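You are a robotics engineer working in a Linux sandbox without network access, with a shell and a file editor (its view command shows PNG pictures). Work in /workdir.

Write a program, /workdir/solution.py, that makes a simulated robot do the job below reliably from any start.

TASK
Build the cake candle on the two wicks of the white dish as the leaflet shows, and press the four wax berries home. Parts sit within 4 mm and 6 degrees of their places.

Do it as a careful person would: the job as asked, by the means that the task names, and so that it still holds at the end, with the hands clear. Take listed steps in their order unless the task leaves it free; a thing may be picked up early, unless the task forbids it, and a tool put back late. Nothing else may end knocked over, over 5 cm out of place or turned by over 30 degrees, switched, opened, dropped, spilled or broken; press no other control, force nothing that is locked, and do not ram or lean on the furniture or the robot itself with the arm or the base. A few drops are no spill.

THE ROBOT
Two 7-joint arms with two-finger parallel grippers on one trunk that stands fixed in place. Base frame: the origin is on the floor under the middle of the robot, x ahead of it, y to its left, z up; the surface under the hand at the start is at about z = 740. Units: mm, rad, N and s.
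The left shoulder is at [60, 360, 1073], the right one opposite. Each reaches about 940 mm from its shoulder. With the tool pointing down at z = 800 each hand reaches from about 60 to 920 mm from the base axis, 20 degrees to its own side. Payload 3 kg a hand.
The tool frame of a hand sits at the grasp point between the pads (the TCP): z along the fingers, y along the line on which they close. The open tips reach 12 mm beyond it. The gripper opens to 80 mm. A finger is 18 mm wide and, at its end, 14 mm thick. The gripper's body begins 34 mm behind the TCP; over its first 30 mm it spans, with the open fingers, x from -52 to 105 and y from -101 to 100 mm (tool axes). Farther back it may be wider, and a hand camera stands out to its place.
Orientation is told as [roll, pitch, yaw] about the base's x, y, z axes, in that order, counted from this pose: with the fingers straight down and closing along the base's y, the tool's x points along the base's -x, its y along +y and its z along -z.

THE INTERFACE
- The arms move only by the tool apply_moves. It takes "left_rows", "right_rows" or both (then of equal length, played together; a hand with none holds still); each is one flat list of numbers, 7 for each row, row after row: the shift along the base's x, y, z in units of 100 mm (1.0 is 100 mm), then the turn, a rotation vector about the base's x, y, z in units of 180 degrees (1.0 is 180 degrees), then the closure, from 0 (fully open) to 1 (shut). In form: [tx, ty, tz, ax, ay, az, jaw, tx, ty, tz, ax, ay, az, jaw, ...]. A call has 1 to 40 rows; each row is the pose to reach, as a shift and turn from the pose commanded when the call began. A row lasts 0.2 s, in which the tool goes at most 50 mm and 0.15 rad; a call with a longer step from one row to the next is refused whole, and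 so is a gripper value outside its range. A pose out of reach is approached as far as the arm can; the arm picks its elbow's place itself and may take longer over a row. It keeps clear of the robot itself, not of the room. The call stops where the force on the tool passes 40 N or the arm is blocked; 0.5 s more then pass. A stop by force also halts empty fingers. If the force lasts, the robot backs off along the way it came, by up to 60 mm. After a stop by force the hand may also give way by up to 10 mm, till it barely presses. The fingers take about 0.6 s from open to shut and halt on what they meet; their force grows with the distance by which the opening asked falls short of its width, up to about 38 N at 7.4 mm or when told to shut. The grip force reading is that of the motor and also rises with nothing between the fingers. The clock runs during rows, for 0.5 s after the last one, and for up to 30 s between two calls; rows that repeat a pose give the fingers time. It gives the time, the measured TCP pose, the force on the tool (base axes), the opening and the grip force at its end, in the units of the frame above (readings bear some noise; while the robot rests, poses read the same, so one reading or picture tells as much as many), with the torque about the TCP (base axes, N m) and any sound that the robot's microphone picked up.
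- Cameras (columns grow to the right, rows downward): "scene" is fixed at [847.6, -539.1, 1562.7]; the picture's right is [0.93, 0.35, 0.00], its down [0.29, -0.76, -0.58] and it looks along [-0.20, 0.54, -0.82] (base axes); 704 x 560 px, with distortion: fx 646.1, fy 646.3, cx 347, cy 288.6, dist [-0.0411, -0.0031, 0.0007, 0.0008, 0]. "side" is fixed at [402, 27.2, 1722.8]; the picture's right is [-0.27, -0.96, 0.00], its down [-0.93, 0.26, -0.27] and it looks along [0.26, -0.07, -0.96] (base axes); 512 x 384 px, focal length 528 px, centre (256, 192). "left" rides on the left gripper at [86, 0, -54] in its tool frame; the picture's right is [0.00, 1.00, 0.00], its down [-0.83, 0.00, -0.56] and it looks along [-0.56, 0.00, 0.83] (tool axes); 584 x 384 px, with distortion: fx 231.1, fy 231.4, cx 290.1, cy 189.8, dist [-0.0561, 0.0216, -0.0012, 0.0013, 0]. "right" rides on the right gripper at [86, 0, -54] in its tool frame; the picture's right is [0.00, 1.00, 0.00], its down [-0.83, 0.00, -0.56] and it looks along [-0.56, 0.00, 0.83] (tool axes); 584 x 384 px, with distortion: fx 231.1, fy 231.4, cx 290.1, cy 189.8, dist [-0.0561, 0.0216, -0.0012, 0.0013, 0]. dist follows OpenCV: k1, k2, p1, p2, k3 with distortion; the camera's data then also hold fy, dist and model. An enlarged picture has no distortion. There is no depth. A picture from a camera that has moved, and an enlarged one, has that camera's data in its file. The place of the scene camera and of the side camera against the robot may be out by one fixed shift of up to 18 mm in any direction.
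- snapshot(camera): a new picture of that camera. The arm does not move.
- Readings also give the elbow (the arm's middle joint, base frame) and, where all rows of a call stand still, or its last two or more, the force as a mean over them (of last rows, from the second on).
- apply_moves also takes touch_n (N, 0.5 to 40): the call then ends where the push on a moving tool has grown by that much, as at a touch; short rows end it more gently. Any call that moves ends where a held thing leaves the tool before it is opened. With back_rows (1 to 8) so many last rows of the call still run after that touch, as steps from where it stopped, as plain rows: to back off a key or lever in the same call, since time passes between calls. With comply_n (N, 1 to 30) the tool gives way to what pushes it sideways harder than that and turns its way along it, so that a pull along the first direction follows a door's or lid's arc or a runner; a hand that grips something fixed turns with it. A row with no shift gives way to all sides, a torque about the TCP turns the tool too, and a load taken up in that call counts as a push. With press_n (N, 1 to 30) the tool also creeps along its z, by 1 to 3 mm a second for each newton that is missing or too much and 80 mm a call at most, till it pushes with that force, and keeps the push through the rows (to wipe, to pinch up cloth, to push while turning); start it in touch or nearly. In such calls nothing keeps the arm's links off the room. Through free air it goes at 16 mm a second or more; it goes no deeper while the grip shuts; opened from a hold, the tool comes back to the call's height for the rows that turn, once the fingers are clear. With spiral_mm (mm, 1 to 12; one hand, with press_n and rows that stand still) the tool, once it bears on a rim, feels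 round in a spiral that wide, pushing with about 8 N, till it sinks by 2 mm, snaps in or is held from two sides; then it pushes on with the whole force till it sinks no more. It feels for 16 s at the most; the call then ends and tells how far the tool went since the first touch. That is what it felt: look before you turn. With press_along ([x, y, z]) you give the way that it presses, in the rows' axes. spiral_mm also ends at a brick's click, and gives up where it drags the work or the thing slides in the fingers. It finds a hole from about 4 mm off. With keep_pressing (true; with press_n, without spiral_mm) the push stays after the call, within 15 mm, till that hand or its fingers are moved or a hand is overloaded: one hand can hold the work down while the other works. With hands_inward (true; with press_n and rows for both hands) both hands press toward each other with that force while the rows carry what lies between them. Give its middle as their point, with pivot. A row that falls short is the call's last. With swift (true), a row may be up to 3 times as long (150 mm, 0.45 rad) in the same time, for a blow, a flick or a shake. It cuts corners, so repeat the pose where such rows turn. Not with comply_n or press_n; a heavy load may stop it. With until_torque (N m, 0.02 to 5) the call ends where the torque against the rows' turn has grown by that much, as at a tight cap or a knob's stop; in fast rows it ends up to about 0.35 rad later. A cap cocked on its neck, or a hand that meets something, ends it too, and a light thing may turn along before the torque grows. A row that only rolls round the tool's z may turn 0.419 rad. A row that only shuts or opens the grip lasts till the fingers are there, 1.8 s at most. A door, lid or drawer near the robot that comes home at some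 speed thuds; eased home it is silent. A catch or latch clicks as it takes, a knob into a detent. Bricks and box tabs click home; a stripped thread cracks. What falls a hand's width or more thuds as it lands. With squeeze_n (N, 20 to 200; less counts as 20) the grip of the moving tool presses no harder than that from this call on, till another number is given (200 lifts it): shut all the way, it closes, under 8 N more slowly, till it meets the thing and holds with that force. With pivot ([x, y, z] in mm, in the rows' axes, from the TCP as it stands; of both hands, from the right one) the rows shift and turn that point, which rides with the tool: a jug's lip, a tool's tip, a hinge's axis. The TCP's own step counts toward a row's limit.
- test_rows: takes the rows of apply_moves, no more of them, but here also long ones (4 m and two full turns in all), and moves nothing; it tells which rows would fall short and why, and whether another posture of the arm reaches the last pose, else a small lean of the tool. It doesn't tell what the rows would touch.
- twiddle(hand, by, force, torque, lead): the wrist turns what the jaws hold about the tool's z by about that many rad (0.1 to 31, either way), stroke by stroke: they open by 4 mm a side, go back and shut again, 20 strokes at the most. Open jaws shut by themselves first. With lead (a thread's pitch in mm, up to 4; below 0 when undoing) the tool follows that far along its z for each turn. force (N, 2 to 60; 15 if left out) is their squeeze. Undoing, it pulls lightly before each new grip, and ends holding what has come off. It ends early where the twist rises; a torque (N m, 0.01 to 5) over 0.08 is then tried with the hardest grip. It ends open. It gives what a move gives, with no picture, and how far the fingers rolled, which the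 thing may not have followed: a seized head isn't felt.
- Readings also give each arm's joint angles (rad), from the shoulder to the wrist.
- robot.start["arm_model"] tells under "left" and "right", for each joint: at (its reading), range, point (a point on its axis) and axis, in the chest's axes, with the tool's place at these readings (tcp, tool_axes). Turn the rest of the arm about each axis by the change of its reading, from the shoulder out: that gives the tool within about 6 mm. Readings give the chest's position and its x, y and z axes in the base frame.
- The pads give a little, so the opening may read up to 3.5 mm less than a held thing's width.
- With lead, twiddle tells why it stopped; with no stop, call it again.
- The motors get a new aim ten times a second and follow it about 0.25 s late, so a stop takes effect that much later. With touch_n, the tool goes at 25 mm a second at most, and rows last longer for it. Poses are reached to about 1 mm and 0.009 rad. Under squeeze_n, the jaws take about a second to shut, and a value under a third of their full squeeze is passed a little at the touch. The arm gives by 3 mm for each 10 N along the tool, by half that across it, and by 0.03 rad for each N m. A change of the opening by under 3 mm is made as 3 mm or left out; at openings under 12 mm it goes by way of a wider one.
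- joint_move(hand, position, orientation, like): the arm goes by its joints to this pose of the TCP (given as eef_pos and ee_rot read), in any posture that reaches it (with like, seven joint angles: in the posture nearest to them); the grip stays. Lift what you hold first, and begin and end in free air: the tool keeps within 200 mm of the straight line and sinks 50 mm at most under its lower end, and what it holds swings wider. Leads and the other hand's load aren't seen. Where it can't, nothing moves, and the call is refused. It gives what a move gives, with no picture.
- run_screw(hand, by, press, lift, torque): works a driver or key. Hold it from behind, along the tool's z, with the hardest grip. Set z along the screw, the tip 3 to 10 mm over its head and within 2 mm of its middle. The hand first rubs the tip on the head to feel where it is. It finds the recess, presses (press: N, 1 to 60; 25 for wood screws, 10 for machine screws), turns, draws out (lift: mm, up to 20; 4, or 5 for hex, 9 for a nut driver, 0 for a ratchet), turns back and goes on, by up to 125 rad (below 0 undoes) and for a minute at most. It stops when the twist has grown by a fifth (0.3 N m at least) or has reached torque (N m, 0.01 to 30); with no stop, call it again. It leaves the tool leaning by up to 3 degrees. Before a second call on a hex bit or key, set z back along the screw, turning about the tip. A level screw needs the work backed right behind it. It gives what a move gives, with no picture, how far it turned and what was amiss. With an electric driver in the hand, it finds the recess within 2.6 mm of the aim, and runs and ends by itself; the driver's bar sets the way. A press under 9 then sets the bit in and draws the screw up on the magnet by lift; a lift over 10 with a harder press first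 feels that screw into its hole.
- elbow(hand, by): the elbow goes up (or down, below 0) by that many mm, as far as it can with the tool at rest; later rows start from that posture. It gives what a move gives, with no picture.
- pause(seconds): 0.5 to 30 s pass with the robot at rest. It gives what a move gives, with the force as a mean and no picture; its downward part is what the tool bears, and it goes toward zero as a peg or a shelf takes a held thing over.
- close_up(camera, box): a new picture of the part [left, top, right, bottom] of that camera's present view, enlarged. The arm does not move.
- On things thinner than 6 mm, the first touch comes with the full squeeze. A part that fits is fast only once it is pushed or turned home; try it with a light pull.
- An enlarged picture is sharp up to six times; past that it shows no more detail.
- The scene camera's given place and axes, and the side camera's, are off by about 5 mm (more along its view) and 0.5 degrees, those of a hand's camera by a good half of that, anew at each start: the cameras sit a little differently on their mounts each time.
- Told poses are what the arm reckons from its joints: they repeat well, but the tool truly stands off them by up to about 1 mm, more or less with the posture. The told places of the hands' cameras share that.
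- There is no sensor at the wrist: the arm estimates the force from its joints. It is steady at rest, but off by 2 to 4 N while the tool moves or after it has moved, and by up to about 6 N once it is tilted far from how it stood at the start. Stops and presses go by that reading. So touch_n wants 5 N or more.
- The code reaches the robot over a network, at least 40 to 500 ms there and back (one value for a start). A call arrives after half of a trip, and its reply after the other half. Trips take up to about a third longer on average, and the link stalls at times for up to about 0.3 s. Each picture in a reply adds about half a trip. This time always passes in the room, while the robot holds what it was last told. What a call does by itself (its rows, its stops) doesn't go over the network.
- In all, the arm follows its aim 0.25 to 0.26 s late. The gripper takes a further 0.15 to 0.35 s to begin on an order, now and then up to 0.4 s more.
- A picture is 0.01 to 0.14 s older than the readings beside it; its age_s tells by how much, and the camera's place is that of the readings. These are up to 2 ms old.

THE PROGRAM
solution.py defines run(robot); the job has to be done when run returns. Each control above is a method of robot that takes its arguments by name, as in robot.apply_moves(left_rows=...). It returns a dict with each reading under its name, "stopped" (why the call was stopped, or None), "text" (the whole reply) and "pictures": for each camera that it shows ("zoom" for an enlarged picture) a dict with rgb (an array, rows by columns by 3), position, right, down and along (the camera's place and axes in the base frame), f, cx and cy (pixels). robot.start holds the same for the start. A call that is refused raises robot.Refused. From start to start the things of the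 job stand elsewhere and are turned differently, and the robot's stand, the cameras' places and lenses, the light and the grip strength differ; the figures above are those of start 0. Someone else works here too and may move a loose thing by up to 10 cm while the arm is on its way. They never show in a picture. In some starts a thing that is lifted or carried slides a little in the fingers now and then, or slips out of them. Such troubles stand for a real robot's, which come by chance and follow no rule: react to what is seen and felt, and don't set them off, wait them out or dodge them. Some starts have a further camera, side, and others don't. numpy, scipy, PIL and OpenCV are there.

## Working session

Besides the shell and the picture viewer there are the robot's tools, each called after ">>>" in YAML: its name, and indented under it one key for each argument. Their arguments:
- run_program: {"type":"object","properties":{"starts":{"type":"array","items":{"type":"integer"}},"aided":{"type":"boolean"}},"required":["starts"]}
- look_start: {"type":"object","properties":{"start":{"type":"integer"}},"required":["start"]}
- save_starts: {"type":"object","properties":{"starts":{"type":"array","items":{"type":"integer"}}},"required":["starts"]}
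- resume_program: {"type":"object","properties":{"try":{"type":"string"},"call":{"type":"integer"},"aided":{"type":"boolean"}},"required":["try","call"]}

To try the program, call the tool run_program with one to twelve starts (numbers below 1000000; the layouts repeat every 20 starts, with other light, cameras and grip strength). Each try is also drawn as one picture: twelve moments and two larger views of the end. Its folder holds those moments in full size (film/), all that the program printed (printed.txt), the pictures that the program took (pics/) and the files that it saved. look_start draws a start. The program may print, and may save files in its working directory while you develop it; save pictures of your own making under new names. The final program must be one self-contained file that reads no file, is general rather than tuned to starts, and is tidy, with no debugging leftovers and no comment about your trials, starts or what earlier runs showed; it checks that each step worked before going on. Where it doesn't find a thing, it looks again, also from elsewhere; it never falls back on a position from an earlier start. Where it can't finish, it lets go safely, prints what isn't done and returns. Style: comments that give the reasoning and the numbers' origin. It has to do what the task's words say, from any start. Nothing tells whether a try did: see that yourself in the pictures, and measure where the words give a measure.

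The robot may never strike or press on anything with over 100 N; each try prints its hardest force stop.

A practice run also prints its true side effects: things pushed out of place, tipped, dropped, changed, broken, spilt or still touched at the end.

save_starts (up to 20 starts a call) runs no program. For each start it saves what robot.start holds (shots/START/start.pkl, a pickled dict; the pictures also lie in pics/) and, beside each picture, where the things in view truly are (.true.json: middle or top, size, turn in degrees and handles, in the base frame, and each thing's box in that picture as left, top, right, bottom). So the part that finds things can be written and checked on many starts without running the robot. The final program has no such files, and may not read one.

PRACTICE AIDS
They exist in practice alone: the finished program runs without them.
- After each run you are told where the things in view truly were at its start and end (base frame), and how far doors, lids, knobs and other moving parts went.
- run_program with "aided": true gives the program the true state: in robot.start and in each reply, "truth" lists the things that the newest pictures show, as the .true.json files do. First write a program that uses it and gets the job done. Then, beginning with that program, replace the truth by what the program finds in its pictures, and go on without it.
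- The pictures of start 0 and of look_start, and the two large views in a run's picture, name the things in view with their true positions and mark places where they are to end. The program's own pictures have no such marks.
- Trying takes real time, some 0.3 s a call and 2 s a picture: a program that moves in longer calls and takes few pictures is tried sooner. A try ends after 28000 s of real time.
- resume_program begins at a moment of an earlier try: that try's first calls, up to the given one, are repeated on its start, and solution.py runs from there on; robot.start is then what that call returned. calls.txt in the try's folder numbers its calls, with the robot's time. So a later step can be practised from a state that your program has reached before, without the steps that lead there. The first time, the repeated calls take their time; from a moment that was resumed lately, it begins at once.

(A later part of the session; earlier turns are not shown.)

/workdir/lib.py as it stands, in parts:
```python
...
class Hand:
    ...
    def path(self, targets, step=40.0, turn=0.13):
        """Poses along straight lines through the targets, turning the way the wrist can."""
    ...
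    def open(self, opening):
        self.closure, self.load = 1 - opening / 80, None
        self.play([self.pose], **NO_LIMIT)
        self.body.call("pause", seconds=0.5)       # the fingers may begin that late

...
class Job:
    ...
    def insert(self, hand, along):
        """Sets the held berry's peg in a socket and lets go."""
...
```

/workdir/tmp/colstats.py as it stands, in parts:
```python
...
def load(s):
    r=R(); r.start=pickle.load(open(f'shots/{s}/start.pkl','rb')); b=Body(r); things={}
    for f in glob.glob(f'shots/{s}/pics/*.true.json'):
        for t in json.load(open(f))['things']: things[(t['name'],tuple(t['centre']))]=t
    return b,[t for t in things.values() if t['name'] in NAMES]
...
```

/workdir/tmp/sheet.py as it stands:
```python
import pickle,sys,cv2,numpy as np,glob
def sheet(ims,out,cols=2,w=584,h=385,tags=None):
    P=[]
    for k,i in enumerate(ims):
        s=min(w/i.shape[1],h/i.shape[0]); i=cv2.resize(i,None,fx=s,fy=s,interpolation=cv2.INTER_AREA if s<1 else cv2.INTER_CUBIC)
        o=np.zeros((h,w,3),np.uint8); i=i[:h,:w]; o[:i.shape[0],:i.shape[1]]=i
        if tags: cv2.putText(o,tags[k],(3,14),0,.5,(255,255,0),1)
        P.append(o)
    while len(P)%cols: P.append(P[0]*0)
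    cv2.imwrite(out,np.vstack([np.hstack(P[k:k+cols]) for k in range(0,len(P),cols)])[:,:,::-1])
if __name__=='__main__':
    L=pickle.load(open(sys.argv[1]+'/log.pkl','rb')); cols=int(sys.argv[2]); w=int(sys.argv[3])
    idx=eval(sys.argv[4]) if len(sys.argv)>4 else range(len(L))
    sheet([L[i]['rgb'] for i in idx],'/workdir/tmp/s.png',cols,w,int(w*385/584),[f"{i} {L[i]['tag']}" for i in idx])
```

>>> run_program:
  starts: [156,157,158,159,160,161,162,163,167,170]

```text
start 156: the program ran to its end; ended at 958 s after 679 calls; force stops 0; side effects: none; picture: runs/074_start156/film.png
truly, at the start (base frame, mm): wicked cake dish middle [459.0, 60.0, 787.0], turned 175.0 degrees; brown wax sponge middle [611.0, 216.0, 747.0], turned -168.0 degrees; wax cream layer middle [502.0, -65.0, 745.0], turned -16.0 degrees; pink wax sponge middle [434.0, -171.0, 747.0], turned 177.0 degrees; wax cream layer middle [431.0, 157.0, 745.0], turned -4.0 degrees; yellow wax sponge middle [440.0, 261.0, 747.0], turned 4.0 degrees; green wax icing middle [638.0, -155.0, 746.0], turned 172.0 degrees; wax strawberry middle [584.0, 91.0, 750.0], turned 47.0 degrees; wax blackberry middle [766.0, -39.0, 749.0], turned -86.0 degrees; wax blackberry middle [534.0, -99.0, 759.0], turned 102.0 degrees; wax strawberry middle [627.0, -72.0, 750.0], turned 84.0 degrees; unwicked tin middle [570.0, -358.0, 753.0], turned -90.0 degrees; unwicked tin middle [662.0, -358.0, 753.0], turned -90.0 degrees; red tape gun middle [553.0, 376.0, 769.0], turned 0.0 degrees; unwicked tin middle [570.0, -450.0, 753.0], turned -90.0 degrees; unwicked tin middle [662.0, -450.0, 753.0], turned -90.0 degrees
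truly, at the end (base frame, mm): wicked cake dish middle [459.0, 60.0, 787.0], turned 175.0 degrees; brown wax sponge middle [459.0, 60.0, 756.0], turned 175.0 degrees; wax cream layer middle [459.0, 60.0, 792.0], turned -5.0 degrees; pink wax sponge middle [459.0, 60.0, 780.0], turned 175.0 degrees; wax cream layer middle [459.0, 59.0, 768.0], turned 175.0 degrees; yellow wax sponge middle [459.0, 61.0, 804.0], turned 175.0 degrees; green wax icing middle [460.0, 60.0, 816.0], turned 174.0 degrees; wax strawberry middle [508.0, 55.0, 829.0], turned -50.0 degrees; wax blackberry middle [447.0, 61.0, 827.0], turned 9.0 degrees; wax blackberry middle [473.0, 59.0, 827.0], turned -21.0 degrees; wax strawberry middle [412.0, 65.0, 829.0], turned -34.0 degrees; brown carton back bottom flap middle [436.0, 585.0, 750.0], turned to 0.0 degrees (shut 90.0, open 0.0); brown carton right bottom flap middle [440.0, 555.0, 744.0], turned to -0.0 degrees (shut 90.0, open 0.0); brown carton back wall middle [520.0, 585.0, 750.0], turned to 178.0 degrees (shut 90.0, open 0.0); brown carton right wall middle [520.0, 555.0, 744.0], turned to 2.0 degrees (shut 90.0, open 0.0); unwicked tin middle [570.0, -450.0, 753.0], turned -90.0 degrees
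truly, parts that move: brown carton back bottom flap turns from 90 (shut) to 0 (open) degrees: 0 at the start, 0 to 0 on the way, 0 at the end; brown carton right bottom flap turns from 90 (shut) to 0 (open) degrees: -0 at the start, -0 to -0 on the way, -0 at the end; brown carton back wall turns from 90 (shut) to 0 (open) degrees: 178 at the start, 178 to 178 on the way, 178 at the end; brown carton right wall turns from 90 (shut) to 0 (open) degrees: 2 at the start, 2 to 2 on the way, 2 at the end; brown carton back top flap turns from 90 (shut) to 0 (open) degrees: 0 at the start, 0 to 0 on the way, 0 at the end; brown carton right top flap turns from 90 (shut) to 0 (open) degrees: -0 at the start, -0 to -0 on the way, -0 at the end
The cake candle is built and its berries are home.

start 157: the program ran to its end; ended at 1008 s after 665 calls; force stops 0; side effects: none; picture: runs/074_start157/film.png
truly, at the start (base frame, mm): wicked cake dish middle [599.0, 91.0, 787.0], turned -96.0 degrees; brown wax sponge middle [720.0, 277.0, 747.0], turned 62.0 degrees; wax cream layer middle [459.0, -43.0, 745.0], turned 1.0 degrees; pink wax sponge middle [433.0, -156.0, 747.0], turned 66.0 degrees; wax cream layer middle [436.0, 157.0, 745.0], turned 92.0 degrees; yellow wax sponge middle [483.0, 294.0, 747.0], turned 146.0 degrees; green wax icing middle [736.0, -110.0, 746.0], turned 154.0 degrees; wax strawberry middle [606.0, -56.0, 750.0], turned -162.0 degrees; wax blackberry middle [587.0, 261.0, 749.0], turned -147.0 degrees; wax blackberry middle [772.0, 15.0, 749.0], turned 75.0 degrees; wax strawberry middle [499.0, 82.0, 750.0], turned -140.0 degrees; unwicked tin middle [570.0, -308.0, 753.0], turned -90.0 degrees; red tape gun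 middle [554.0, 425.0, 769.0], turned 0.0 degrees; unwicked tin middle [662.0, -308.0, 753.0], turned -90.0 degrees; berry block middle [690.0, 85.0, 748.0], turned -90.0 degrees; unwicked tin middle [570.0, -400.0, 753.0], turned -90.0 degrees
truly, at the end (base frame, mm): wicked cake dish middle [599.0, 92.0, 787.0], turned -96.0 degrees; brown wax sponge middle [598.0, 92.0, 756.0], turned -96.0 degrees; wax cream layer middle [599.0, 92.0, 792.0], turned -95.0 degrees; pink wax sponge middle [599.0, 92.0, 780.0], turned 84.0 degrees; wax cream layer middle [599.0, 93.0, 768.0], turned 84.0 degrees; yellow wax sponge middle [599.0, 92.0, 804.0], turned 85.0 degrees; green wax icing middle [598.0, 92.0, 816.0], turned 84.0 degrees; wax strawberry middle [603.0, 139.0, 829.0], turned -140.0 degrees; wax blackberry middle [597.0, 79.0, 827.0], turned 63.0 degrees; wax blackberry middle [600.0, 105.0, 827.0], turned 68.0 degrees; wax strawberry middle [594.0, 44.0, 829.0], turned -125.0 degrees; brown carton back bottom flap middle [436.0, 635.0, 750.0], turned to 0.0 degrees (shut 90.0, open 0.0); brown carton back wall middle [520.0, 635.0, 750.0], turned to 178.0 degrees (shut 90.0, open 0.0); red tape gun middle [554.0, 425.0, 769.0], turned 0.0 degrees; brown carton back top flap middle [604.0, 635.0, 750.0], turned to 0.0 degrees (shut 90.0, open 0.0); unwicked tin middle [570.0, -400.0, 753.0], turned -90.0 degrees
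truly, parts that move: brown carton right bottom flap turns from 90 (shut) to 0 (open) degrees: -0 at the start, -0 to -0 on the way, -0 at the end; brown carton back bottom flap turns from 90 (shut) to 0 (open) degrees: 0 at the start, 0 to 0 on the way, 0 at the end; brown carton right wall turns from 90 (shut) to 0 (open) degrees: 2 at the start, 2 to 2 on the way, 2 at the end; brown carton back wall turns from 90 (shut) to 0 (open) degrees: 178 at the start, 178 to 178 on the way, 178 at the end; brown carton right top flap turns from 90 (shut) to 0 (open) degrees: -0 at the start, -0 to -0 on the way, -0 at the end; brown carton back top flap turns from 90 (shut) to 0 (open) degrees: 0 at the start, 0 to 0 on the way, 0 at the end
Starting afresh: the left hand fell short by 1 mm and 0.00 rad (stopped in row 3 (left hand): the held thing left the tool; the commanded pose is now the measured one).
The cake candle is built and its berries are home.

start 158: the program ran to its end; ended at 1242 s after 918 calls; force stops 0; side effects: none; picture: runs/074_start158/film.png
truly, at the start (base frame, mm): wicked cake dish middle [589.0, 58.0, 787.0], turned -92.0 degrees; brown wax sponge middle [693.0, 204.0, 747.0], turned 80.0 degrees; wax cream layer middle [466.0, -95.0, 745.0], turned -7.0 degrees; pink wax sponge middle [461.0, -207.0, 747.0], turned -104.0 degrees; wax cream layer middle [498.0, 203.0, 745.0], turned -5.0 degrees; yellow wax sponge middle [423.0, 82.0, 747.0], turned 106.0 degrees; green wax icing middle [694.0, -161.0, 746.0], turned -57.0 degrees; wax strawberry middle [395.0, -80.0, 750.0], turned -176.0 degrees; wax blackberry middle [583.0, -78.0, 749.0], turned 159.0 degrees; wax blackberry middle [492.0, 115.0, 749.0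], turned 106.0 degrees; wax strawberry middle [768.0, -21.0, 750.0], turned 20.0 degrees; red tape gun middle [553.0, 376.0, 769.0], turned 0.0 degrees; unwicked tin middle [570.0, -358.0, 753.0], turned -90.0 degrees; unwicked tin middle [662.0, -358.0, 753.0], turned -90.0 degrees; unwicked tin middle [570.0, -450.0, 753.0], turned -90.0 degrees; berry block middle [690.0, 35.0, 748.0], turned -90.0 degrees
truly, at the end (base frame, mm): wicked cake dish middle [589.0, 57.0, 787.0], turned -92.0 degrees; brown wax sponge middle [590.0, 58.0, 756.0], turned 88.0 degrees; wax cream layer middle [590.0, 57.0, 768.0], turned 88.0 degrees; pink wax sponge middle [589.0, 58.0, 780.0], turned -92.0 degrees; wax cream layer middle [590.0, 57.0, 792.0], turned -92.0 degrees; yellow wax sponge middle [590.0, 58.0, 804.0], turned 88.0 degrees; green wax icing middle [590.0, 58.0, 816.0], turned -92.0 degrees; wax strawberry middle [592.0, 106.0, 829.0], turned -78.0 degrees; wax blackberry middle [591.0, 71.0, 827.0], turned 73.0 degrees; wax blackberry middle [590.0, 45.0, 827.0], turned 103.0 degrees; wax strawberry middle [588.0, 10.0, 829.0], turned -108.0 degrees; brown carton back bottom flap middle [436.0, 585.0, 750.0], turned to 0.0 degrees (shut 90.0, open 0.0); brown carton right bottom flap middle [440.0, 555.0, 744.0], turned to -0.0 degrees (shut 90.0, open 0.0); brown carton back wall middle [520.0, 585.0, 750.0], turned to 178.0 degrees (shut 90.0, open 0.0); brown carton right wall middle [520.0, 555.0, 744.0], turned to 2.0 degrees (shut 90.0, open 0.0); unwicked tin middle [570.0, -450.0, 753.0], turned -90.0 degrees
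truly, parts that move: brown carton back bottom flap turns from 90 (shut) to 0 (open) degrees: 0 at the start, 0 to 0 on the way, 0 at the end; brown carton right bottom flap turns from 90 (shut) to 0 (open) degrees: -0 at the start, -0 to -0 on the way, -0 at the end; brown carton back wall turns from 90 (shut) to 0 (open) degrees: 178 at the start, 178 to 178 on the way, 178 at the end; brown carton right wall turns from 90 (shut) to 0 (open) degrees: 2 at the start, 2 to 2 on the way, 2 at the end; brown carton back top flap turns from 90 (shut) to 0 (open) degrees: 0 at the start, 0 to 0 on the way, 0 at the end; brown carton right top flap turns from 90 (shut) to 0 (open) degrees: -0 at the start, -0 to -0 on the way, -0 at the end
Starting afresh: the fingers shut to 0 mm on the cream.
Starting afresh: the right hand fell short by 1 mm and 0.00 rad (stopped in row 3 (right hand): the held thing left the tool; the commanded pose is now the measured one).
Starting afresh: the left hand fell short by 105 mm and 1.65 rad (stopped in row 4 (left hand): the held thing left the tool; the commanded pose is now the measured one).
The cake candle is built and its berries are home.

start 159: the program ran to its end; ended at 1057 s after 741 calls; force stops 0; side effects: none; picture: runs/074_start159/film.png
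truly, at the start (base frame, mm): wicked cake dish middle [646.0, 7.0, 787.0], turned -100.0 degrees; brown wax sponge middle [674.0, 182.0, 747.0], turned -40.0 degrees; wax cream layer middle [499.0, -163.0, 745.0], turned 1.0 degrees; pink wax sponge middle [558.0, -236.0, 747.0], turned -175.0 degrees; wax cream layer middle [497.0, -6.0, 745.0], turned -134.0 degrees; yellow wax sponge middle [530.0, 171.0, 747.0], turned 19.0 degrees; green wax icing middle [692.0, -193.0, 746.0], turned -113.0 degrees; wax strawberry middle [793.0, 108.0, 750.0], turned 90.0 degrees; wax blackberry middle [458.0, 86.0, 749.0], turned 72.0 degrees; wax blackberry middle [473.0, -99.0, 749.0], turned -99.0 degrees; wax strawberry middle [411.0, 149.0, 750.0], turned 158.0 degrees; red tape gun middle [604.0, 325.0, 769.0], turned 0.0 degrees; unwicked tin middle [620.0, -408.0, 753.0], turned -90.0 degrees; unwicked tin middle [712.0, -408.0, 753.0], turned -90.0 degrees; unwicked tin middle [620.0, -500.0, 753.0], turned -90.0 degrees; berry block middle [740.0, -15.0, 748.0], turned -90.0 degrees
truly, at the end (base frame, mm): wicked cake dish middle [647.0, 7.0, 787.0], turned -100.0 degrees; brown wax sponge middle [647.0, 7.0, 756.0], turned -100.0 degrees; wax cream layer middle [648.0, 7.0, 792.0], turned -100.0 degrees; pink wax sponge middle [648.0, 7.0, 780.0], turned -100.0 degrees; wax cream layer middle [648.0, 7.0, 768.0], turned -100.0 degrees; yellow wax sponge middle [648.0, 7.0, 804.0], turned 80.0 degrees; green wax icing middle [646.0, 8.0, 816.0], turned -99.0 degrees; wax strawberry middle [638.0, -40.0, 829.0], turned -144.0 degrees; wax blackberry middle [648.0, 21.0, 827.0], turned 66.0 degrees; wax blackberry middle [644.0, -5.0, 827.0], turned -102.0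 degrees; wax strawberry middle [654.0, 55.0, 829.0], turned -126.0 degrees; brown carton back bottom flap middle [486.0, 535.0, 750.0], turned to 0.0 degrees (shut 90.0, open 0.0); brown carton right bottom flap middle [490.0, 505.0, 744.0], turned to -0.0 degrees (shut 90.0, open 0.0); brown carton back wall middle [570.0, 535.0, 750.0], turned to 178.0 degrees (shut 90.0, open 0.0); brown carton right wall middle [570.0, 505.0, 744.0], turned to 2.0 degrees (shut 90.0, open 0.0); brown carton front bottom flap middle [486.0, 665.0, 742.0], turned to 0.0 degrees (shut 90.0, open 0.0)
truly, parts that move: brown carton back bottom flap turns from 90 (shut) to 0 (open) degrees: 0 at the start, 0 to 0 on the way, 0 at the end; brown carton right bottom flap turns from 90 (shut) to 0 (open) degrees: -0 at the start, -0 to -0 on the way, -0 at the end; brown carton back wall turns from 90 (shut) to 0 (open) degrees: 178 at the start, 178 to 178 on the way, 178 at the end; brown carton right wall turns from 90 (shut) to 0 (open) degrees: 2 at the start, 2 to 2 on the way, 2 at the end; brown carton front bottom flap turns from 90 (shut) to 0 (open) degrees: 0 at the start, 0 to 0 on the way, 0 at the end; brown carton right top flap turns from 90 (shut) to 0 (open) degrees: -0 at the start, -0 to -0 on the way, -0 at the end
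The cake candle is built and its berries are home.

start 160: the program ran to its end; ended at 1239 s after 708 calls; force stops 0; side effects: none; picture: runs/074_start160/film.png
truly, at the start (base frame, mm): wicked cake dish middle [635.0, -15.0, 787.0], turned -90.0 degrees; brown wax sponge middle [675.0, 143.0, 747.0], turned -164.0 degrees; wax cream layer middle [677.0, -152.0, 745.0], turned -174.0 degrees; pink wax sponge middle [466.0, -216.0, 747.0], turned -151.0 degrees; wax cream layer middle [454.0, -44.0, 745.0], turned -114.0 degrees; yellow wax sponge middle [528.0, 162.0, 747.0], turned 119.0 degrees; green wax icing middle [681.0, -266.0, 746.0], turned 72.0 degrees; wax strawberry middle [831.0, 9.0, 750.0], turned 8.0 degrees; wax blackberry middle [775.0, 60.0, 749.0], turned -116.0 degrees; wax blackberry middle [770.0, -212.0, 749.0], turned 177.0 degrees; wax strawberry middle [838.0, -196.0, 750.0], turned -179.0 degrees; unwicked tin middle [620.0, -408.0, 753.0], turned -90.0 degrees; unwicked tin middle [712.0, -408.0, 753.0], turned -90.0 degrees; unwicked tin middle [620.0, -500.0, 753.0], turned -90.0 degrees; red tape gun middle [604.0, 325.0, 769.0], turned 0.0 degrees; berry block middle [740.0, -15.0, 748.0], turned -90.0 degrees
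truly, at the end (base frame, mm): wicked cake dish middle [635.0, -15.0, 787.0], turned -90.0 degrees; brown wax sponge middle [635.0, -15.0, 756.0], turned 90.0 degrees; wax cream layer middle [636.0, -15.0, 768.0], turned -90.0 degrees; pink wax sponge middle [635.0, -14.0, 780.0], turned 90.0 degrees; wax cream layer middle [636.0, -14.0, 792.0], turned -90.0 degrees; yellow wax sponge middle [636.0, -15.0, 804.0], turned 90.0 degrees; green wax icing middle [635.0, -15.0, 816.0], turned 89.0 degrees; wax strawberry middle [634.0, -63.0, 829.0], turned -165.0 degrees; wax blackberry middle [635.0, -28.0, 827.0], turned -74.0 degrees; wax blackberry middle [635.0, -2.0, 827.0], turned -90.0 degrees; wax strawberry middle [636.0, 33.0, 829.0], turned -122.0 degrees; brown carton back bottom flap middle [486.0, 535.0, 750.0], turned to 0.0 degrees (shut 90.0, open 0.0); brown carton back wall middle [570.0, 535.0, 750.0], turned to 178.0 degrees (shut 90.0, open 0.0); brown carton left bottom flap middle [490.0, 695.0, 748.0], turned to 0.0 degrees (shut 90.0, open 0.0); unwicked tin middle [620.0, -500.0, 753.0], turned -90.0 degrees; brown carton left wall middle [570.0, 695.0, 748.0], turned to 2.0 degrees (shut 90.0, open 0.0)
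truly, parts that move: brown carton back bottom flap turns from 90 (shut) to 0 (open) degrees: 0 at the start, 0 to 0 on the way, 0 at the end; brown carton right bottom flap turns from 90 (shut) to 0 (open) degrees: -0 at the start, -0 to -0 on the way, -0 at the end; brown carton back wall turns from 90 (shut) to 0 (open) degrees: 178 at the start, 178 to 178 on the way, 178 at the end; brown carton right wall turns from 90 (shut) to 0 (open) degrees: 2 at the start, 2 to 2 on the way, 2 at the end; brown carton left bottom flap turns from 90 (shut) to 0 (open) degrees: 0 at the start, 0 to 0 on the way, 0 at the end; brown carton back top flap turns from 90 (shut) to 0 (open) degrees: 0 at the start, 0 to 0 on the way, 0 at the end; brown carton right top flap turns from 90 (shut) to 0 (open) degrees: -0 at the start, -0 to -0 on the way, -0 at the end; brown carton left wall turns from 90 (shut) to 0 (open) degrees: 2 at the start, 2 to 2 on the way, 2 at the end
Starting afresh: the right hand fell short by 1 mm and 0.00 rad (stopped in row 3 (right hand): the held thing left the tool; the commanded pose is now the measured one).
The cake candle is built and its berries are home.

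start 161: the program ran to its end; ended at 1022 s after 675 calls; force stops 0; side effects: none; picture: runs/074_start161/film.png
truly, at the start (base frame, mm): wicked cake dish middle [691.0, -62.0, 787.0], turned -86.0 degrees; brown wax sponge middle [783.0, 109.0, 747.0], turned -153.0 degrees; wax cream layer middle [558.0, -184.0, 745.0], turned 162.0 degrees; pink wax sponge middle [504.0, -310.0, 747.0], turned -127.0 degrees; wax cream layer middle [533.0, -52.0, 745.0], turned 136.0 degrees; yellow wax sponge middle [543.0, 92.0, 747.0], turned 36.0 degrees; green wax icing middle [817.0, -283.0, 746.0], turned -61.0 degrees; wax strawberry middle [677.0, -184.0, 750.0], turned 92.0 degrees; wax blackberry middle [860.0, -15.0, 749.0], turned 172.0 degrees; wax blackberry middle [617.0, -117.0, 749.0], turned 67.0 degrees; wax strawberry middle [695.0, -276.0, 750.0], turned -172.0 degrees; unwicked tin middle [670.0, -458.0, 753.0], turned -90.0 degrees; red tape gun middle [653.0, 276.0, 769.0], turned 0.0 degrees; unwicked tin middle [762.0, -458.0, 753.0], turned -90.0 degrees; unwicked tin middle [670.0, -550.0, 753.0], turned -90.0 degrees; berry block middle [790.0, -65.0, 748.0], turned -90.0 degrees
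truly, at the end (base frame, mm): wicked cake dish middle [692.0, -62.0, 787.0], turned -86.0 degrees; brown wax sponge middle [692.0, -62.0, 756.0], turned 94.0 degrees; wax cream layer middle [692.0, -61.0, 792.0], turned -86.0 degrees; pink wax sponge middle [692.0, -62.0, 780.0], turned -87.0 degrees; wax cream layer middle [692.0, -62.0, 768.0], turned 94.0 degrees; yellow wax sponge middle [692.0, -62.0, 804.0], turned 93.0 degrees; green wax icing middle [691.0, -63.0, 816.0], turned -87.0 degrees; wax strawberry middle [694.0, -111.0, 829.0], turned -130.0 degrees; wax blackberry middle [691.0, -50.0, 827.0], turned -101.0 degrees; wax blackberry middle [692.0, -76.0, 827.0], turned -101.0 degrees; wax strawberry middle [689.0, -15.0, 829.0], turned -119.0 degrees; brown carton back bottom flap middle [536.0, 485.0, 750.0], turned to 0.0 degrees (shut 90.0, open 0.0); brown carton front bottom flap middle [536.0, 615.0, 742.0], turned to 0.0 degrees (shut 90.0, open 0.0); brown carton right bottom flap middle [540.0, 455.0, 744.0], turned to -0.0 degrees (shut 90.0, open 0.0); brown carton left bottom flap middle [540.0, 645.0, 748.0], turned to 0.0 degrees (shut 90.0, open 0.0); brown carton back wall middle [620.0, 485.0, 750.0], turned to 178.0 degrees (shut 90.0, open 0.0)
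truly, parts that move: brown carton back bottom flap turns from 90 (shut) to 0 (open) degrees: 0 at the start, 0 to 0 on the way, 0 at the end; brown carton front bottom flap turns from 90 (shut) to 0 (open) degrees: 0 at the start, 0 to 0 on the way, 0 at the end; brown carton right bottom flap turns from 90 (shut) to 0 (open) degrees: -0 at the start, -0 to -0 on the way, -0 at the end; brown carton left bottom flap turns from 90 (shut) to 0 (open) degrees: 0 at the start, 0 to 0 on the way, 0 at the end; brown carton back wall turns from 90 (shut) to 0 (open) degrees: 178 at the start, 178 to 178 on the way, 178 at the end; brown carton right wall turns from 90 (shut) to 0 (open) degrees: 2 at the start, 2 to 2 on the way, 2 at the end; brown carton right top flap turns from 90 (shut) to 0 (open) degrees: -0 at the start, -0 to -0 on the way, -0 at the end
The cake candle is built and its berries are home.

start 162: the program ran to its end; ended at 883 s after 680 calls; force stops 0; side effects: none; picture: runs/074_start162/film.png
truly, at the start (base frame, mm): wicked cake dish middle [651.0, 141.0, 787.0], turned -89.0 degrees; brown wax sponge middle [640.0, 327.0, 747.0], turned -171.0 degrees; wax cream layer middle [514.0, 35.0, 745.0], turned -163.0 degrees; pink wax sponge middle [435.0, -98.0, 747.0], turned 56.0 degrees; wax cream layer middle [524.0, 176.0, 745.0], turned -102.0 degrees; yellow wax sponge middle [479.0, 329.0, 747.0], turned -61.0 degrees; green wax icing middle [656.0, -113.0, 746.0], turned 6.0 degrees; wax strawberry middle [438.0, 202.0, 750.0], turned 108.0 degrees; wax blackberry middle [796.0, 77.0, 749.0], turned -13.0 degrees; wax blackberry middle [814.0, 277.0, 749.0], turned -3.0 degrees; wax strawberry middle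 [647.0, 1.0, 750.0], turned -34.0 degrees; unwicked tin middle [620.0, -258.0, 753.0], turned -90.0 degrees; unwicked tin middle [712.0, -258.0, 753.0], turned -90.0 degrees; unwicked tin middle [620.0, -350.0, 753.0], turned -90.0 degrees; unwicked tin middle [712.0, -350.0, 753.0], turned -90.0 degrees; red tape gun middle [603.0, 476.0, 769.0], turned 0.0 degrees
truly, at the end (base frame, mm): wicked cake dish middle [652.0, 140.0, 787.0], turned -89.0 degrees; brown wax sponge middle [652.0, 139.0, 756.0], turned -88.0 degrees; wax cream layer middle [652.0, 140.0, 792.0], turned 91.0 degrees; pink wax sponge middle [653.0, 140.0, 780.0], turned 91.0 degrees; wax cream layer middle [652.0, 139.0, 768.0], turned -88.0 degrees; yellow wax sponge middle [652.0, 139.0, 804.0], turned -89.0 degrees; green wax icing middle [652.0, 141.0, 816.0], turned -89.0 degrees; wax strawberry middle [651.0, 189.0, 829.0], turned 47.0 degrees; wax blackberry middle [652.0, 128.0, 827.0], turned 92.0 degrees; wax blackberry middle [652.0, 154.0, 827.0], turned 107.0 degrees; wax strawberry middle [653.0, 93.0, 829.0], turned 63.0 degrees; brown carton back bottom flap middle [486.0, 685.0, 750.0], turned to 0.0 degrees (shut 90.0, open 0.0); red tape gun middle [603.0, 476.0, 769.0], turned 0.0 degrees; brown carton back wall middle [570.0, 685.0, 750.0], turned to 178.0 degrees (shut 90.0, open 0.0); brown carton back top flap middle [654.0, 685.0, 750.0], turned to 0.0 degrees (shut 90.0, open 0.0); unwicked tin middle [620.0, -350.0, 753.0], turned -90.0 degrees
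truly, parts that move: brown carton right bottom flap turns from 90 (shut) to 0 (open) degrees: -0 at the start, -0 to -0 on the way, -0 at the end; brown carton back bottom flap turns from 90 (shut) to 0 (open) degrees: 0 at the start, 0 to 0 on the way, 0 at the end; brown carton right wall turns from 90 (shut) to 0 (open) degrees: 2 at the start, 2 to 2 on the way, 2 at the end; brown carton back wall turns from 90 (shut) to 0 (open) degrees: 178 at the start, 178 to 178 on the way, 178 at the end; brown carton back top flap turns from 90 (shut) to 0 (open) degrees: 0 at the start, 0 to 0 on the way, 0 at the end
Starting afresh: the left hand fell short by 58 mm and 0.01 rad (stopped in row 3 (left hand): the held thing left the tool; the commanded pose is now the measured one).
The cake candle is built and its berries are home.

start 163: the program ran to its end; ended at 977 s after 651 calls; force stops 0; side effects: none; picture: runs/074_start163/film.png
truly, at the start (base frame, mm): wicked cake dish middle [604.0, 75.0, 787.0], turned -92.0 degrees; brown wax sponge middle [690.0, 267.0, 747.0], turned -77.0 degrees; wax cream layer middle [465.0, -36.0, 745.0], turned -3.0 degrees; pink wax sponge middle [445.0, -122.0, 747.0], turned -1.0 degrees; wax cream layer middle [476.0, 171.0, 745.0], turned 132.0 degrees; yellow wax sponge middle [430.0, 303.0, 747.0], turned 1.0 degrees; green wax icing middle [652.0, -76.0, 746.0], turned 172.0 degrees; wax strawberry middle [472.0, 233.0, 750.0], turned 77.0 degrees; wax blackberry middle [506.0, 28.0, 749.0], turned 179.0 degrees; wax blackberry middle [403.0, 39.0, 749.0], turned 131.0 degrees; wax strawberry middle [773.0, 75.0, 750.0], turned -12.0 degrees; red tape gun middle [553.0, 426.0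, 769.0], turned 0.0 degrees; unwicked tin middle [570.0, -308.0, 753.0], turned -90.0 degrees; unwicked tin middle [662.0, -308.0, 753.0], turned -90.0 degrees; unwicked tin middle [570.0, -400.0, 753.0], turned -90.0 degrees; wick bar middle [767.0, -288.0, 745.0], turned 0.0 degrees
truly, at the end (base frame, mm): wicked cake dish middle [604.0, 75.0, 787.0], turned -92.0 degrees; brown wax sponge middle [605.0, 74.0, 756.0], turned -92.0 degrees; wax cream layer middle [603.0, 75.0, 792.0], turned -92.0 degrees; pink wax sponge middle [604.0, 75.0, 780.0], turned -93.0 degrees; wax cream layer middle [605.0, 74.0, 768.0], turned 88.0 degrees; yellow wax sponge middle [604.0, 74.0, 804.0], turned 88.0 degrees; green wax icing middle [604.0, 76.0, 816.0], turned 87.0 degrees; wax strawberry middle [607.0, 124.0, 829.0], turned 57.0 degrees; wax blackberry middle [604.0, 63.0, 827.0], turned 89.0 degrees; wax blackberry middle [605.0, 89.0, 827.0], turned 89.0 degrees; wax strawberry middle [602.0, 28.0, 829.0], turned 71.0 degrees; brown carton right bottom flap middle [440.0, 605.0, 744.0], turned to -0.0 degrees (shut 90.0, open 0.0); brown carton back bottom flap middle [436.0, 635.0, 750.0], turned to 0.0 degrees (shut 90.0, open 0.0); brown carton right wall middle [520.0, 605.0, 744.0], turned to 2.0 degrees (shut 90.0, open 0.0); brown carton back wall middle [520.0, 635.0, 750.0], turned to 178.0 degrees (shut 90.0, open 0.0); red tape gun middle [553.0, 426.0, 769.0], turned 0.0 degrees
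truly, parts that move: brown carton right wall turns from 90 (shut) to 0 (open) degrees: 2 at the start, 2 to 2 on the way, 2 at the end; brown carton right bottom flap turns from 90 (shut) to 0 (open) degrees: -0 at the start, -0 to -0 on the way, -0 at the end; brown carton back bottom flap turns from 90 (shut) to 0 (open) degrees: 0 at the start, 0 to 0 on the way, 0 at the end; brown carton back wall turns from 90 (shut) to 0 (open) degrees: 178 at the start, 178 to 178 on the way, 178 at the end; brown carton right top flap turns from 90 (shut) to 0 (open) degrees: -0 at the start, -0 to -0 on the way, -0 at the end
Starting afresh: the cream is not where it was.
The cake candle is built and its berries are home.

start 167: the program ran to its end; ended at 987 s after 671 calls; force stops 0; side effects: none; picture: runs/074_start167/film.png
truly, at the start (base frame, mm): wicked cake dish middle [648.0, 135.0, 787.0], turned -85.0 degrees; brown wax sponge middle [748.0, 340.0, 747.0], turned 138.0 degrees; wax cream layer middle [509.0, 87.0, 745.0], turned 4.0 degrees; pink wax sponge middle [487.0, -20.0, 747.0], turned 157.0 degrees; wax cream layer middle [473.0, 309.0, 745.0], turned 60.0 degrees; yellow wax sponge middle [589.0, 316.0, 747.0], turned -78.0 degrees; green wax icing middle [763.0, -22.0, 746.0], turned 147.0 degrees; wax strawberry middle [796.0, 66.0, 750.0], turned -141.0 degrees; wax blackberry middle [465.0, 186.0, 749.0], turned 172.0 degrees; wax blackberry middle [644.0, -53.0, 749.0], turned -107.0 degrees; wax strawberry middle [765.0, 253.0, 750.0], turned -19.0 degrees; unwicked tin middle [620.0, -258.0, 753.0], turned -90.0 degrees; unwicked tin middle [712.0, -258.0, 753.0], turned -90.0 degrees; red tape gun middle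 [603.0, 476.0, 769.0], turned 0.0 degrees; unwicked tin middle [620.0, -350.0, 753.0], turned -90.0 degrees; unwicked tin middle [712.0, -350.0, 753.0], turned -90.0 degrees
truly, at the end (base frame, mm): wicked cake dish middle [648.0, 135.0, 787.0], turned -84.0 degrees; brown wax sponge middle [648.0, 136.0, 756.0], turned 96.0 degrees; wax cream layer middle [649.0, 135.0, 768.0], turned -84.0 degrees; pink wax sponge middle [648.0, 135.0, 780.0], turned -85.0 degrees; wax cream layer middle [649.0, 135.0, 792.0], turned 96.0 degrees; yellow wax sponge middle [648.0, 135.0, 804.0], turned -85.0 degrees; green wax icing middle [648.0, 136.0, 816.0], turned -83.0 degrees; wax strawberry middle [654.0, 88.0, 829.0], turned 49.0 degrees; wax blackberry middle [647.0, 149.0, 827.0], turned 98.0 degrees; wax blackberry middle [650.0, 123.0, 827.0], turned 98.0 degrees; wax strawberry middle [643.0, 184.0, 829.0], turned 54.0 degrees; brown carton back bottom flap middle [486.0, 685.0, 750.0], turned to 0.0 degrees (shut 90.0, open 0.0); red tape gun middle [603.0, 476.0, 769.0], turned 0.0 degrees; brown carton back wall middle [570.0, 685.0, 750.0], turned to 178.0 degrees (shut 90.0, open 0.0); brown carton back top flap middle [654.0, 685.0, 750.0], turned to 0.0 degrees (shut 90.0, open 0.0); unwicked tin middle [620.0, -350.0, 753.0], turned -90.0 degrees
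truly, parts that move: brown carton right bottom flap turns from 90 (shut) to 0 (open) degrees: -0 at the start, -0 to -0 on the way, -0 at the end; brown carton back bottom flap turns from 90 (shut) to 0 (open) degrees: 0 at the start, 0 to 0 on the way, 0 at the end; brown carton right wall turns from 90 (shut) to 0 (open) degrees: 2 at the start, 2 to 2 on the way, 2 at the end; brown carton back wall turns from 90 (shut) to 0 (open) degrees: 178 at the start, 178 to 178 on the way, 178 at the end; brown carton back top flap turns from 90 (shut) to 0 (open) degrees: 0 at the start, 0 to 0 on the way, 0 at the end
Starting afresh: the cream does not sit in the hand as it did.
The cake candle is built and its berries are home.

start 170: the program ran to its end; ended at 826 s after 607 calls; force stops 0; side effects: none; picture: runs/074_start170/film.png
truly, at the start (base frame, mm): wicked cake dish middle [599.0, 48.0, 787.0], turned -89.0 degrees; brown wax sponge middle [653.0, 251.0, 747.0], turned 21.0 degrees; wax cream layer middle [469.0, -6.0, 745.0], turned 167.0 degrees; pink wax sponge middle [453.0, -112.0, 747.0], turned -8.0 degrees; wax cream layer middle [392.0, 258.0, 745.0], turned -87.0 degrees; yellow wax sponge middle [454.0, 107.0, 747.0], turned -42.0 degrees; green wax icing middle [613.0, -148.0, 746.0], turned 112.0 degrees; wax strawberry middle [760.0, 137.0, 750.0], turned 62.0 degrees; wax blackberry middle [471.0, 275.0, 749.0], turned -74.0 degrees; wax blackberry middle [735.0, -101.0, 749.0], turned -159.0 degrees; wax strawberry middle [514.0, 278.0, 750.0], turned -159.0 degrees; red tape gun middle [553.0, 426.0, 769.0], turned 0.0 degrees; unwicked tin middle [570.0, -308.0, 753.0], turned -90.0 degrees; unwicked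 tin middle [662.0, -308.0, 753.0], turned -90.0 degrees; unwicked tin middle [570.0, -400.0, 753.0], turned -90.0 degrees; berry block middle [690.0, 85.0, 748.0], turned -90.0 degrees
truly, at the end (base frame, mm): wicked cake dish middle [600.0, 48.0, 787.0], turned -89.0 degrees; brown wax sponge middle [600.0, 48.0, 756.0], turned -90.0 degrees; wax cream layer middle [601.0, 49.0, 768.0], turned 90.0 degrees; pink wax sponge middle [600.0, 49.0, 780.0], turned 89.0 degrees; wax cream layer middle [600.0, 48.0, 792.0], turned -89.0 degrees; yellow wax sponge middle [600.0, 49.0, 804.0], turned -89.0 degrees; green wax icing middle [600.0, 48.0, 816.0], turned 91.0 degrees; wax strawberry middle [601.0, 0.0, 829.0], turned -135.0 degrees; wax blackberry middle [600.0, 61.0, 827.0], turned -103.0 degrees; wax blackberry middle [601.0, 35.0, 827.0], turned -89.0 degrees; wax strawberry middle [599.0, 96.0, 829.0], turned -121.0 degrees; brown carton back bottom flap middle [436.0, 635.0, 750.0], turned to 0.0 degrees (shut 90.0, open 0.0); brown carton back wall middle [520.0, 635.0, 750.0], turned to 178.0 degrees (shut 90.0, open 0.0); red tape gun middle [553.0, 426.0, 769.0], turned 0.0 degrees; brown carton back top flap middle [604.0, 635.0, 750.0], turned to 0.0 degrees (shut 90.0, open 0.0); unwicked tin middle [570.0, -400.0, 753.0], turned -90.0 degrees
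truly, parts that move: brown carton right bottom flap turns from 90 (shut) to 0 (open) degrees: -0 at the start, -0 to -0 on the way, -0 at the end; brown carton back bottom flap turns from 90 (shut) to 0 (open) degrees: 0 at the start, 0 to 0 on the way, 0 at the end; brown carton right wall turns from 90 (shut) to 0 (open) degrees: 2 at the start, 2 to 2 on the way, 2 at the end; brown carton back wall turns from 90 (shut) to 0 (open) degrees: 178 at the start, 178 to 178 on the way, 178 at the end; brown carton right top flap turns from 90 (shut) to 0 (open) degrees: -0 at the start, -0 to -0 on the way, -0 at the end; brown carton back top flap turns from 90 (shut) to 0 (open) degrees: 0 at the start, 0 to 0 on the way, 0 at the end
The cake candle is built and its berries are home.
```

```bash
cd /workdir; grep -B5 -A12 -m1 TROUBLE runs/074_start158/notes.txt | grep -v -E 'leaflet|slab (dish|pink|yellow|green)' | cut -c1-170; echo; grep -B7 -A14 -m1 TROUBLE runs/074_start167/notes.txt | grep -v -E 'leaflet|slab' | cut -c1-170; grep -c CANNOT runs/074_*/notes.txt | tr '\n' ' '
```

```text
14 c51 face brown 0.93
14 c51 >> add_layer
15 c59 measure cream [490.7 207.3 740.0] [7.42 0.00] 0.00 0.95
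15 c59 grasp right 0.33 False [490.7 207.3 754.5] [0.00 0.00 0.00] [28.8 2.53]
15 c67 shut 0.00 0.10
15 c69 TROUBLE the fingers shut to 0 mm on the cream
25 c96 slab cream 1.35 [420.0 261.0]
25 c96 slab cream 1.34 [465.0 -96.0]
25 c96 layer cream 1 [419.5 259.8 742.4] [-0.99 0.11 -0.00] [-0.00 -0.01 1.00] 0.97 True
25 c96 layer pink 1 [460.6 -208.0 739.6] [0.24 0.97 0.00] [-0.01 -0.00 1.00] 1.00 True
25 c96 layer cream 1 [464.4 -95.6 741.4] [0.99 -0.12 0.01] [-0.01 0.01 1.00] 1.00 True
25 c96 layer yellow 1 [421.5 81.9 739.1] [-0.27 0.96 0.01] [-0.00 -0.01 1.00] 1.00 True
25 c96 layer green 1 [693.8 -160.9 739.6] [-0.55 0.83 -0.00] [-0.00 0.00 1.00] 1.00 True

26 c135 held [-2.31 -0.05 0.21] [0.05 2.11 0.16] 0.77
26 c135 dish [648.7 134.7 740.2] [0.06 0.00] 0.96
26 c140 thread 0 48.1 [-1.10 1.40 1.30] [-1.60 0.00] 0
27 c142 held [0.00 0.04 0.13] [0.16 0.74 -0.07] 0.66
27 c142 dish [648.2 134.6 740.2] [0.54 0.02] 0.92
27 c146 thread 0 51.3 [0.50 1.20 0.70] [0.80 1.39] 0
28 c148 held [-0.00 -0.01 -0.03] [-0.06 0.11 0.01] 0.47
28 c148 TROUBLE the cream does not sit in the hand as it did
28 c165 untwist right [0.22 -0.44 -0.63 2.50 -0.29 1.03 -0.21] None
33 c177 untwist left [-0.21 -0.38 -0.22 2.51 -0.10 0.99 -0.36] None
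38 c188 layer cream 1 [569.6 -85.2 742.7] [-0.00 1.00 0.00] [-0.03 -0.00 1.00] 0.98 True
38 c188 layer yellow 1 [588.6 316.9 739.3] [-0.22 0.98 0.00] [0.01 -0.00 1.00] 0.97 True
38 c188 layer green 1 [762.8 -21.7 740.8] [-0.84 0.54 0.00] [-0.00 -0.01 1.00] 0.99 True
38 c188 face cream 0.00
38 c188 >> add_layer
39 c193 measure cream [570.5 -86.0 740.1] [1.19 0.01] 0.00 0.96
39 c193 grasp left 0.00 False [570.5 -86.0 754.6] [0.00 0.00 0.00] [19.5 2.60]
runs/074_start156/notes.txt:0 runs/074_start157/notes.txt:0 runs/074_start158/notes.txt:0 runs/074_start159/notes.txt:0 runs/074_start160/notes.txt:0 runs/074_start161/notes.txt:0 runs/074_start162/notes.txt:0 runs/074_start163/notes.txt:0 runs/074_start167/notes.txt:0 runs/074_start170/notes.txt:0 
```

```bash
cd /workdir; grep -B16 -m1 TROUBLE runs/074_start167/notes.txt | cut -c1-170 | head -12; python - <<'E'
import sys; sys.path.insert(0,'/workdir'); sys.path.insert(0,'/workdir/tmp')
import pickle
from sheet import sheet
A=pickle.load(open('runs/074_start158/log.pkl','rb')); B=pickle.load(open('runs/074_start167/log.pkl','rb'))
sheet([A[15]['rgb'],A[16]['rgb']]+[B[i]['rgb'] for i in (25,26,27,28)],'tmp/s.png',2,584,385,['158:15','158:16','25','26','27','28'])
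E
```

```text
24 c124 held [-0.41 0.10 0.12] [0.04 0.14 0.02] 0.63
24 c124 dish [648.6 134.6 740.1] [0.33 0.00] 0.83
24 c126 thread 0 51.5 [-0.80 -0.40 -1.30] [0 0] 0
25 c128 hole [-2.48 0.17 0.00] 5.94
25 c128 held [2.48 -0.03 -0.07] [-0.19 1.98 0.16] 0.60
25 c128 dish [648.7 134.7 740.2] [0.11 0.00] 1.00
25 c133 thread 0 50.8 [0.50 0.30 -0.60] [1.60 0.00] 0
26 c135 hole [-0.74 0.73 0.00] 5.81
26 c135 hole [3.06 0.21 0.00] 4.19
26 c135 held [-2.31 -0.05 0.21] [0.05 2.11 0.16] 0.77
26 c135 dish [648.7 134.7 740.2] [0.06 0.00] 0.96
26 c140 thread 0 48.1 [-1.10 1.40 1.30] [-1.60 0.00] 0
```

View /workdir/tmp/s.png

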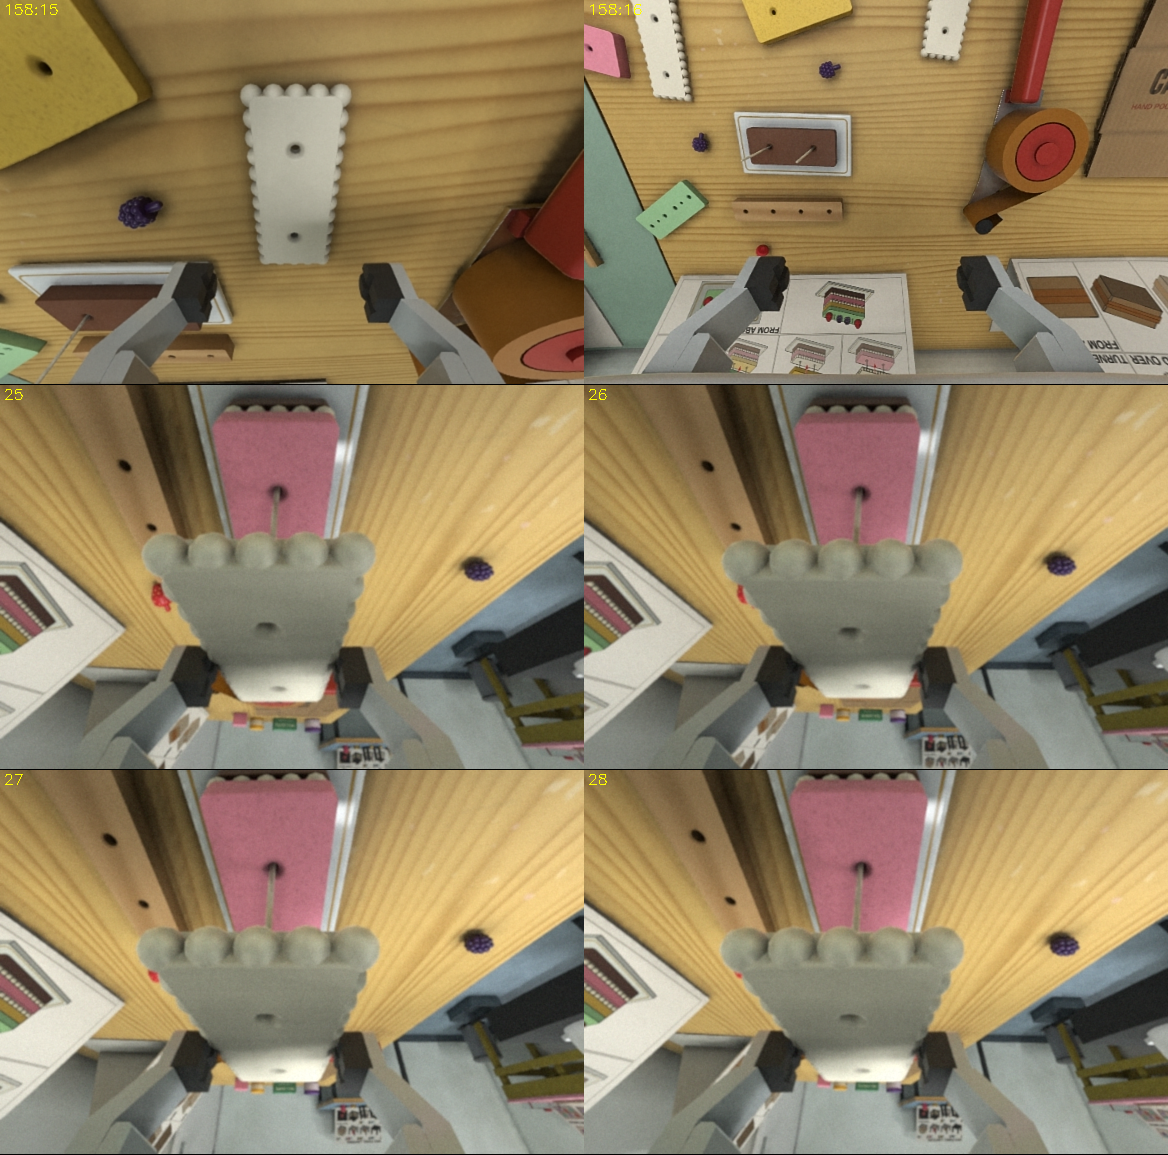

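```bash
cd /workdir; grep -B26 -m1 TROUBLE runs/074_start167/notes.txt | cut -c1-170 | head -13; echo; cat runs/07[14]_*/notes.txt runs/067*/notes.txt runs/059*/notes.txt | awk '$3=="thread"{n++; if($5>8)m++} END{print n,m}'; for d in runs/07[14]_* runs/067* runs/059*; do awk -v d=$d '$3=="thread"&&$5>8{m++} $3=="insert"&&$4>3{k++} END{if(m||k)print d,"thread misses",m+0,"insert misses",k+0}' $d/notes.txt; done; python - <<'E'
import sys; sys.path.insert(0,'/workdir'); sys.path.insert(0,'/workdir/tmp')
from lib import *
import dbg,pickle
V=dbg.load('074_start167'); ims=[]
for i in (23,24,25,26):
    im=V[i].rgb[130:330,150:400].astype(float); ims.append(cv2.resize(np.clip((im-60)*2,0,255).astype(np.uint8),None,fx=2.2,fy=2.2,interpolation=cv2.INTER_CUBIC))
cv2.imwrite('tmp/s.png',np.vstack([np.hstack(ims[:2]),np.hstack(ims[2:])])[:,:,::-1])
E
```

```text
22 c110 measure cream [474.6 310.1 740.1] [1.96 0.01] 0.00 0.90
22 c110 grasp right 0.41 False [474.6 310.1 756.2] [-0.00 -12.0 0.00] [30.0 2.61]
22 c117 shut 49.3 27.4
22 c118 >> thread right
23 c122 hole [-0.33 0.91 0.00] 11.0
23 c122 hole [-3.48 0.30 0.00] 10.2
23 c122 held [-6.09 0.21 2.72] [0.31 2.20 0.15] 0.72
23 c122 dish [648.9 134.7 740.1] [0.76 0.01] 0.77
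24 c124 hole [0.07 0.45 0.00] 7.50
24 c124 hole [0.34 0.51 0.00] 7.62
24 c124 held [-0.41 0.10 0.12] [0.04 0.14 0.02] 0.63
24 c124 dish [648.6 134.6 740.1] [0.33 0.00] 0.83
24 c126 thread 0 51.5 [-0.80 -0.40 -1.30] [0 0] 0

318 71
runs/071_start145 thread misses 1 insert misses 0
runs/071_start146 thread misses 6 insert misses 0
runs/071_start148 thread misses 1 insert misses 0
runs/071_start154 thread misses 10 insert misses 0
runs/074_start156 thread misses 3 insert misses 0
runs/074_start157 thread misses 0 insert misses 1
runs/074_start158 thread misses 5 insert misses 0
runs/074_start159 thread misses 8 insert misses 0
runs/074_start162 thread misses 1 insert misses 0
runs/074_start163 thread misses 1 insert misses 0
runs/074_start167 thread misses 4 insert misses 0
runs/067_start246 thread misses 1 insert misses 0
runs/067_start336 thread misses 3 insert misses 0
runs/059_start134 thread misses 4 insert misses 0
runs/059_start136 thread misses 11 insert misses 0
runs/059_start139 thread misses 5 insert misses 0
runs/059_start140 thread misses 2 insert misses 0
runs/059_start143 thread misses 5 insert misses 0
```

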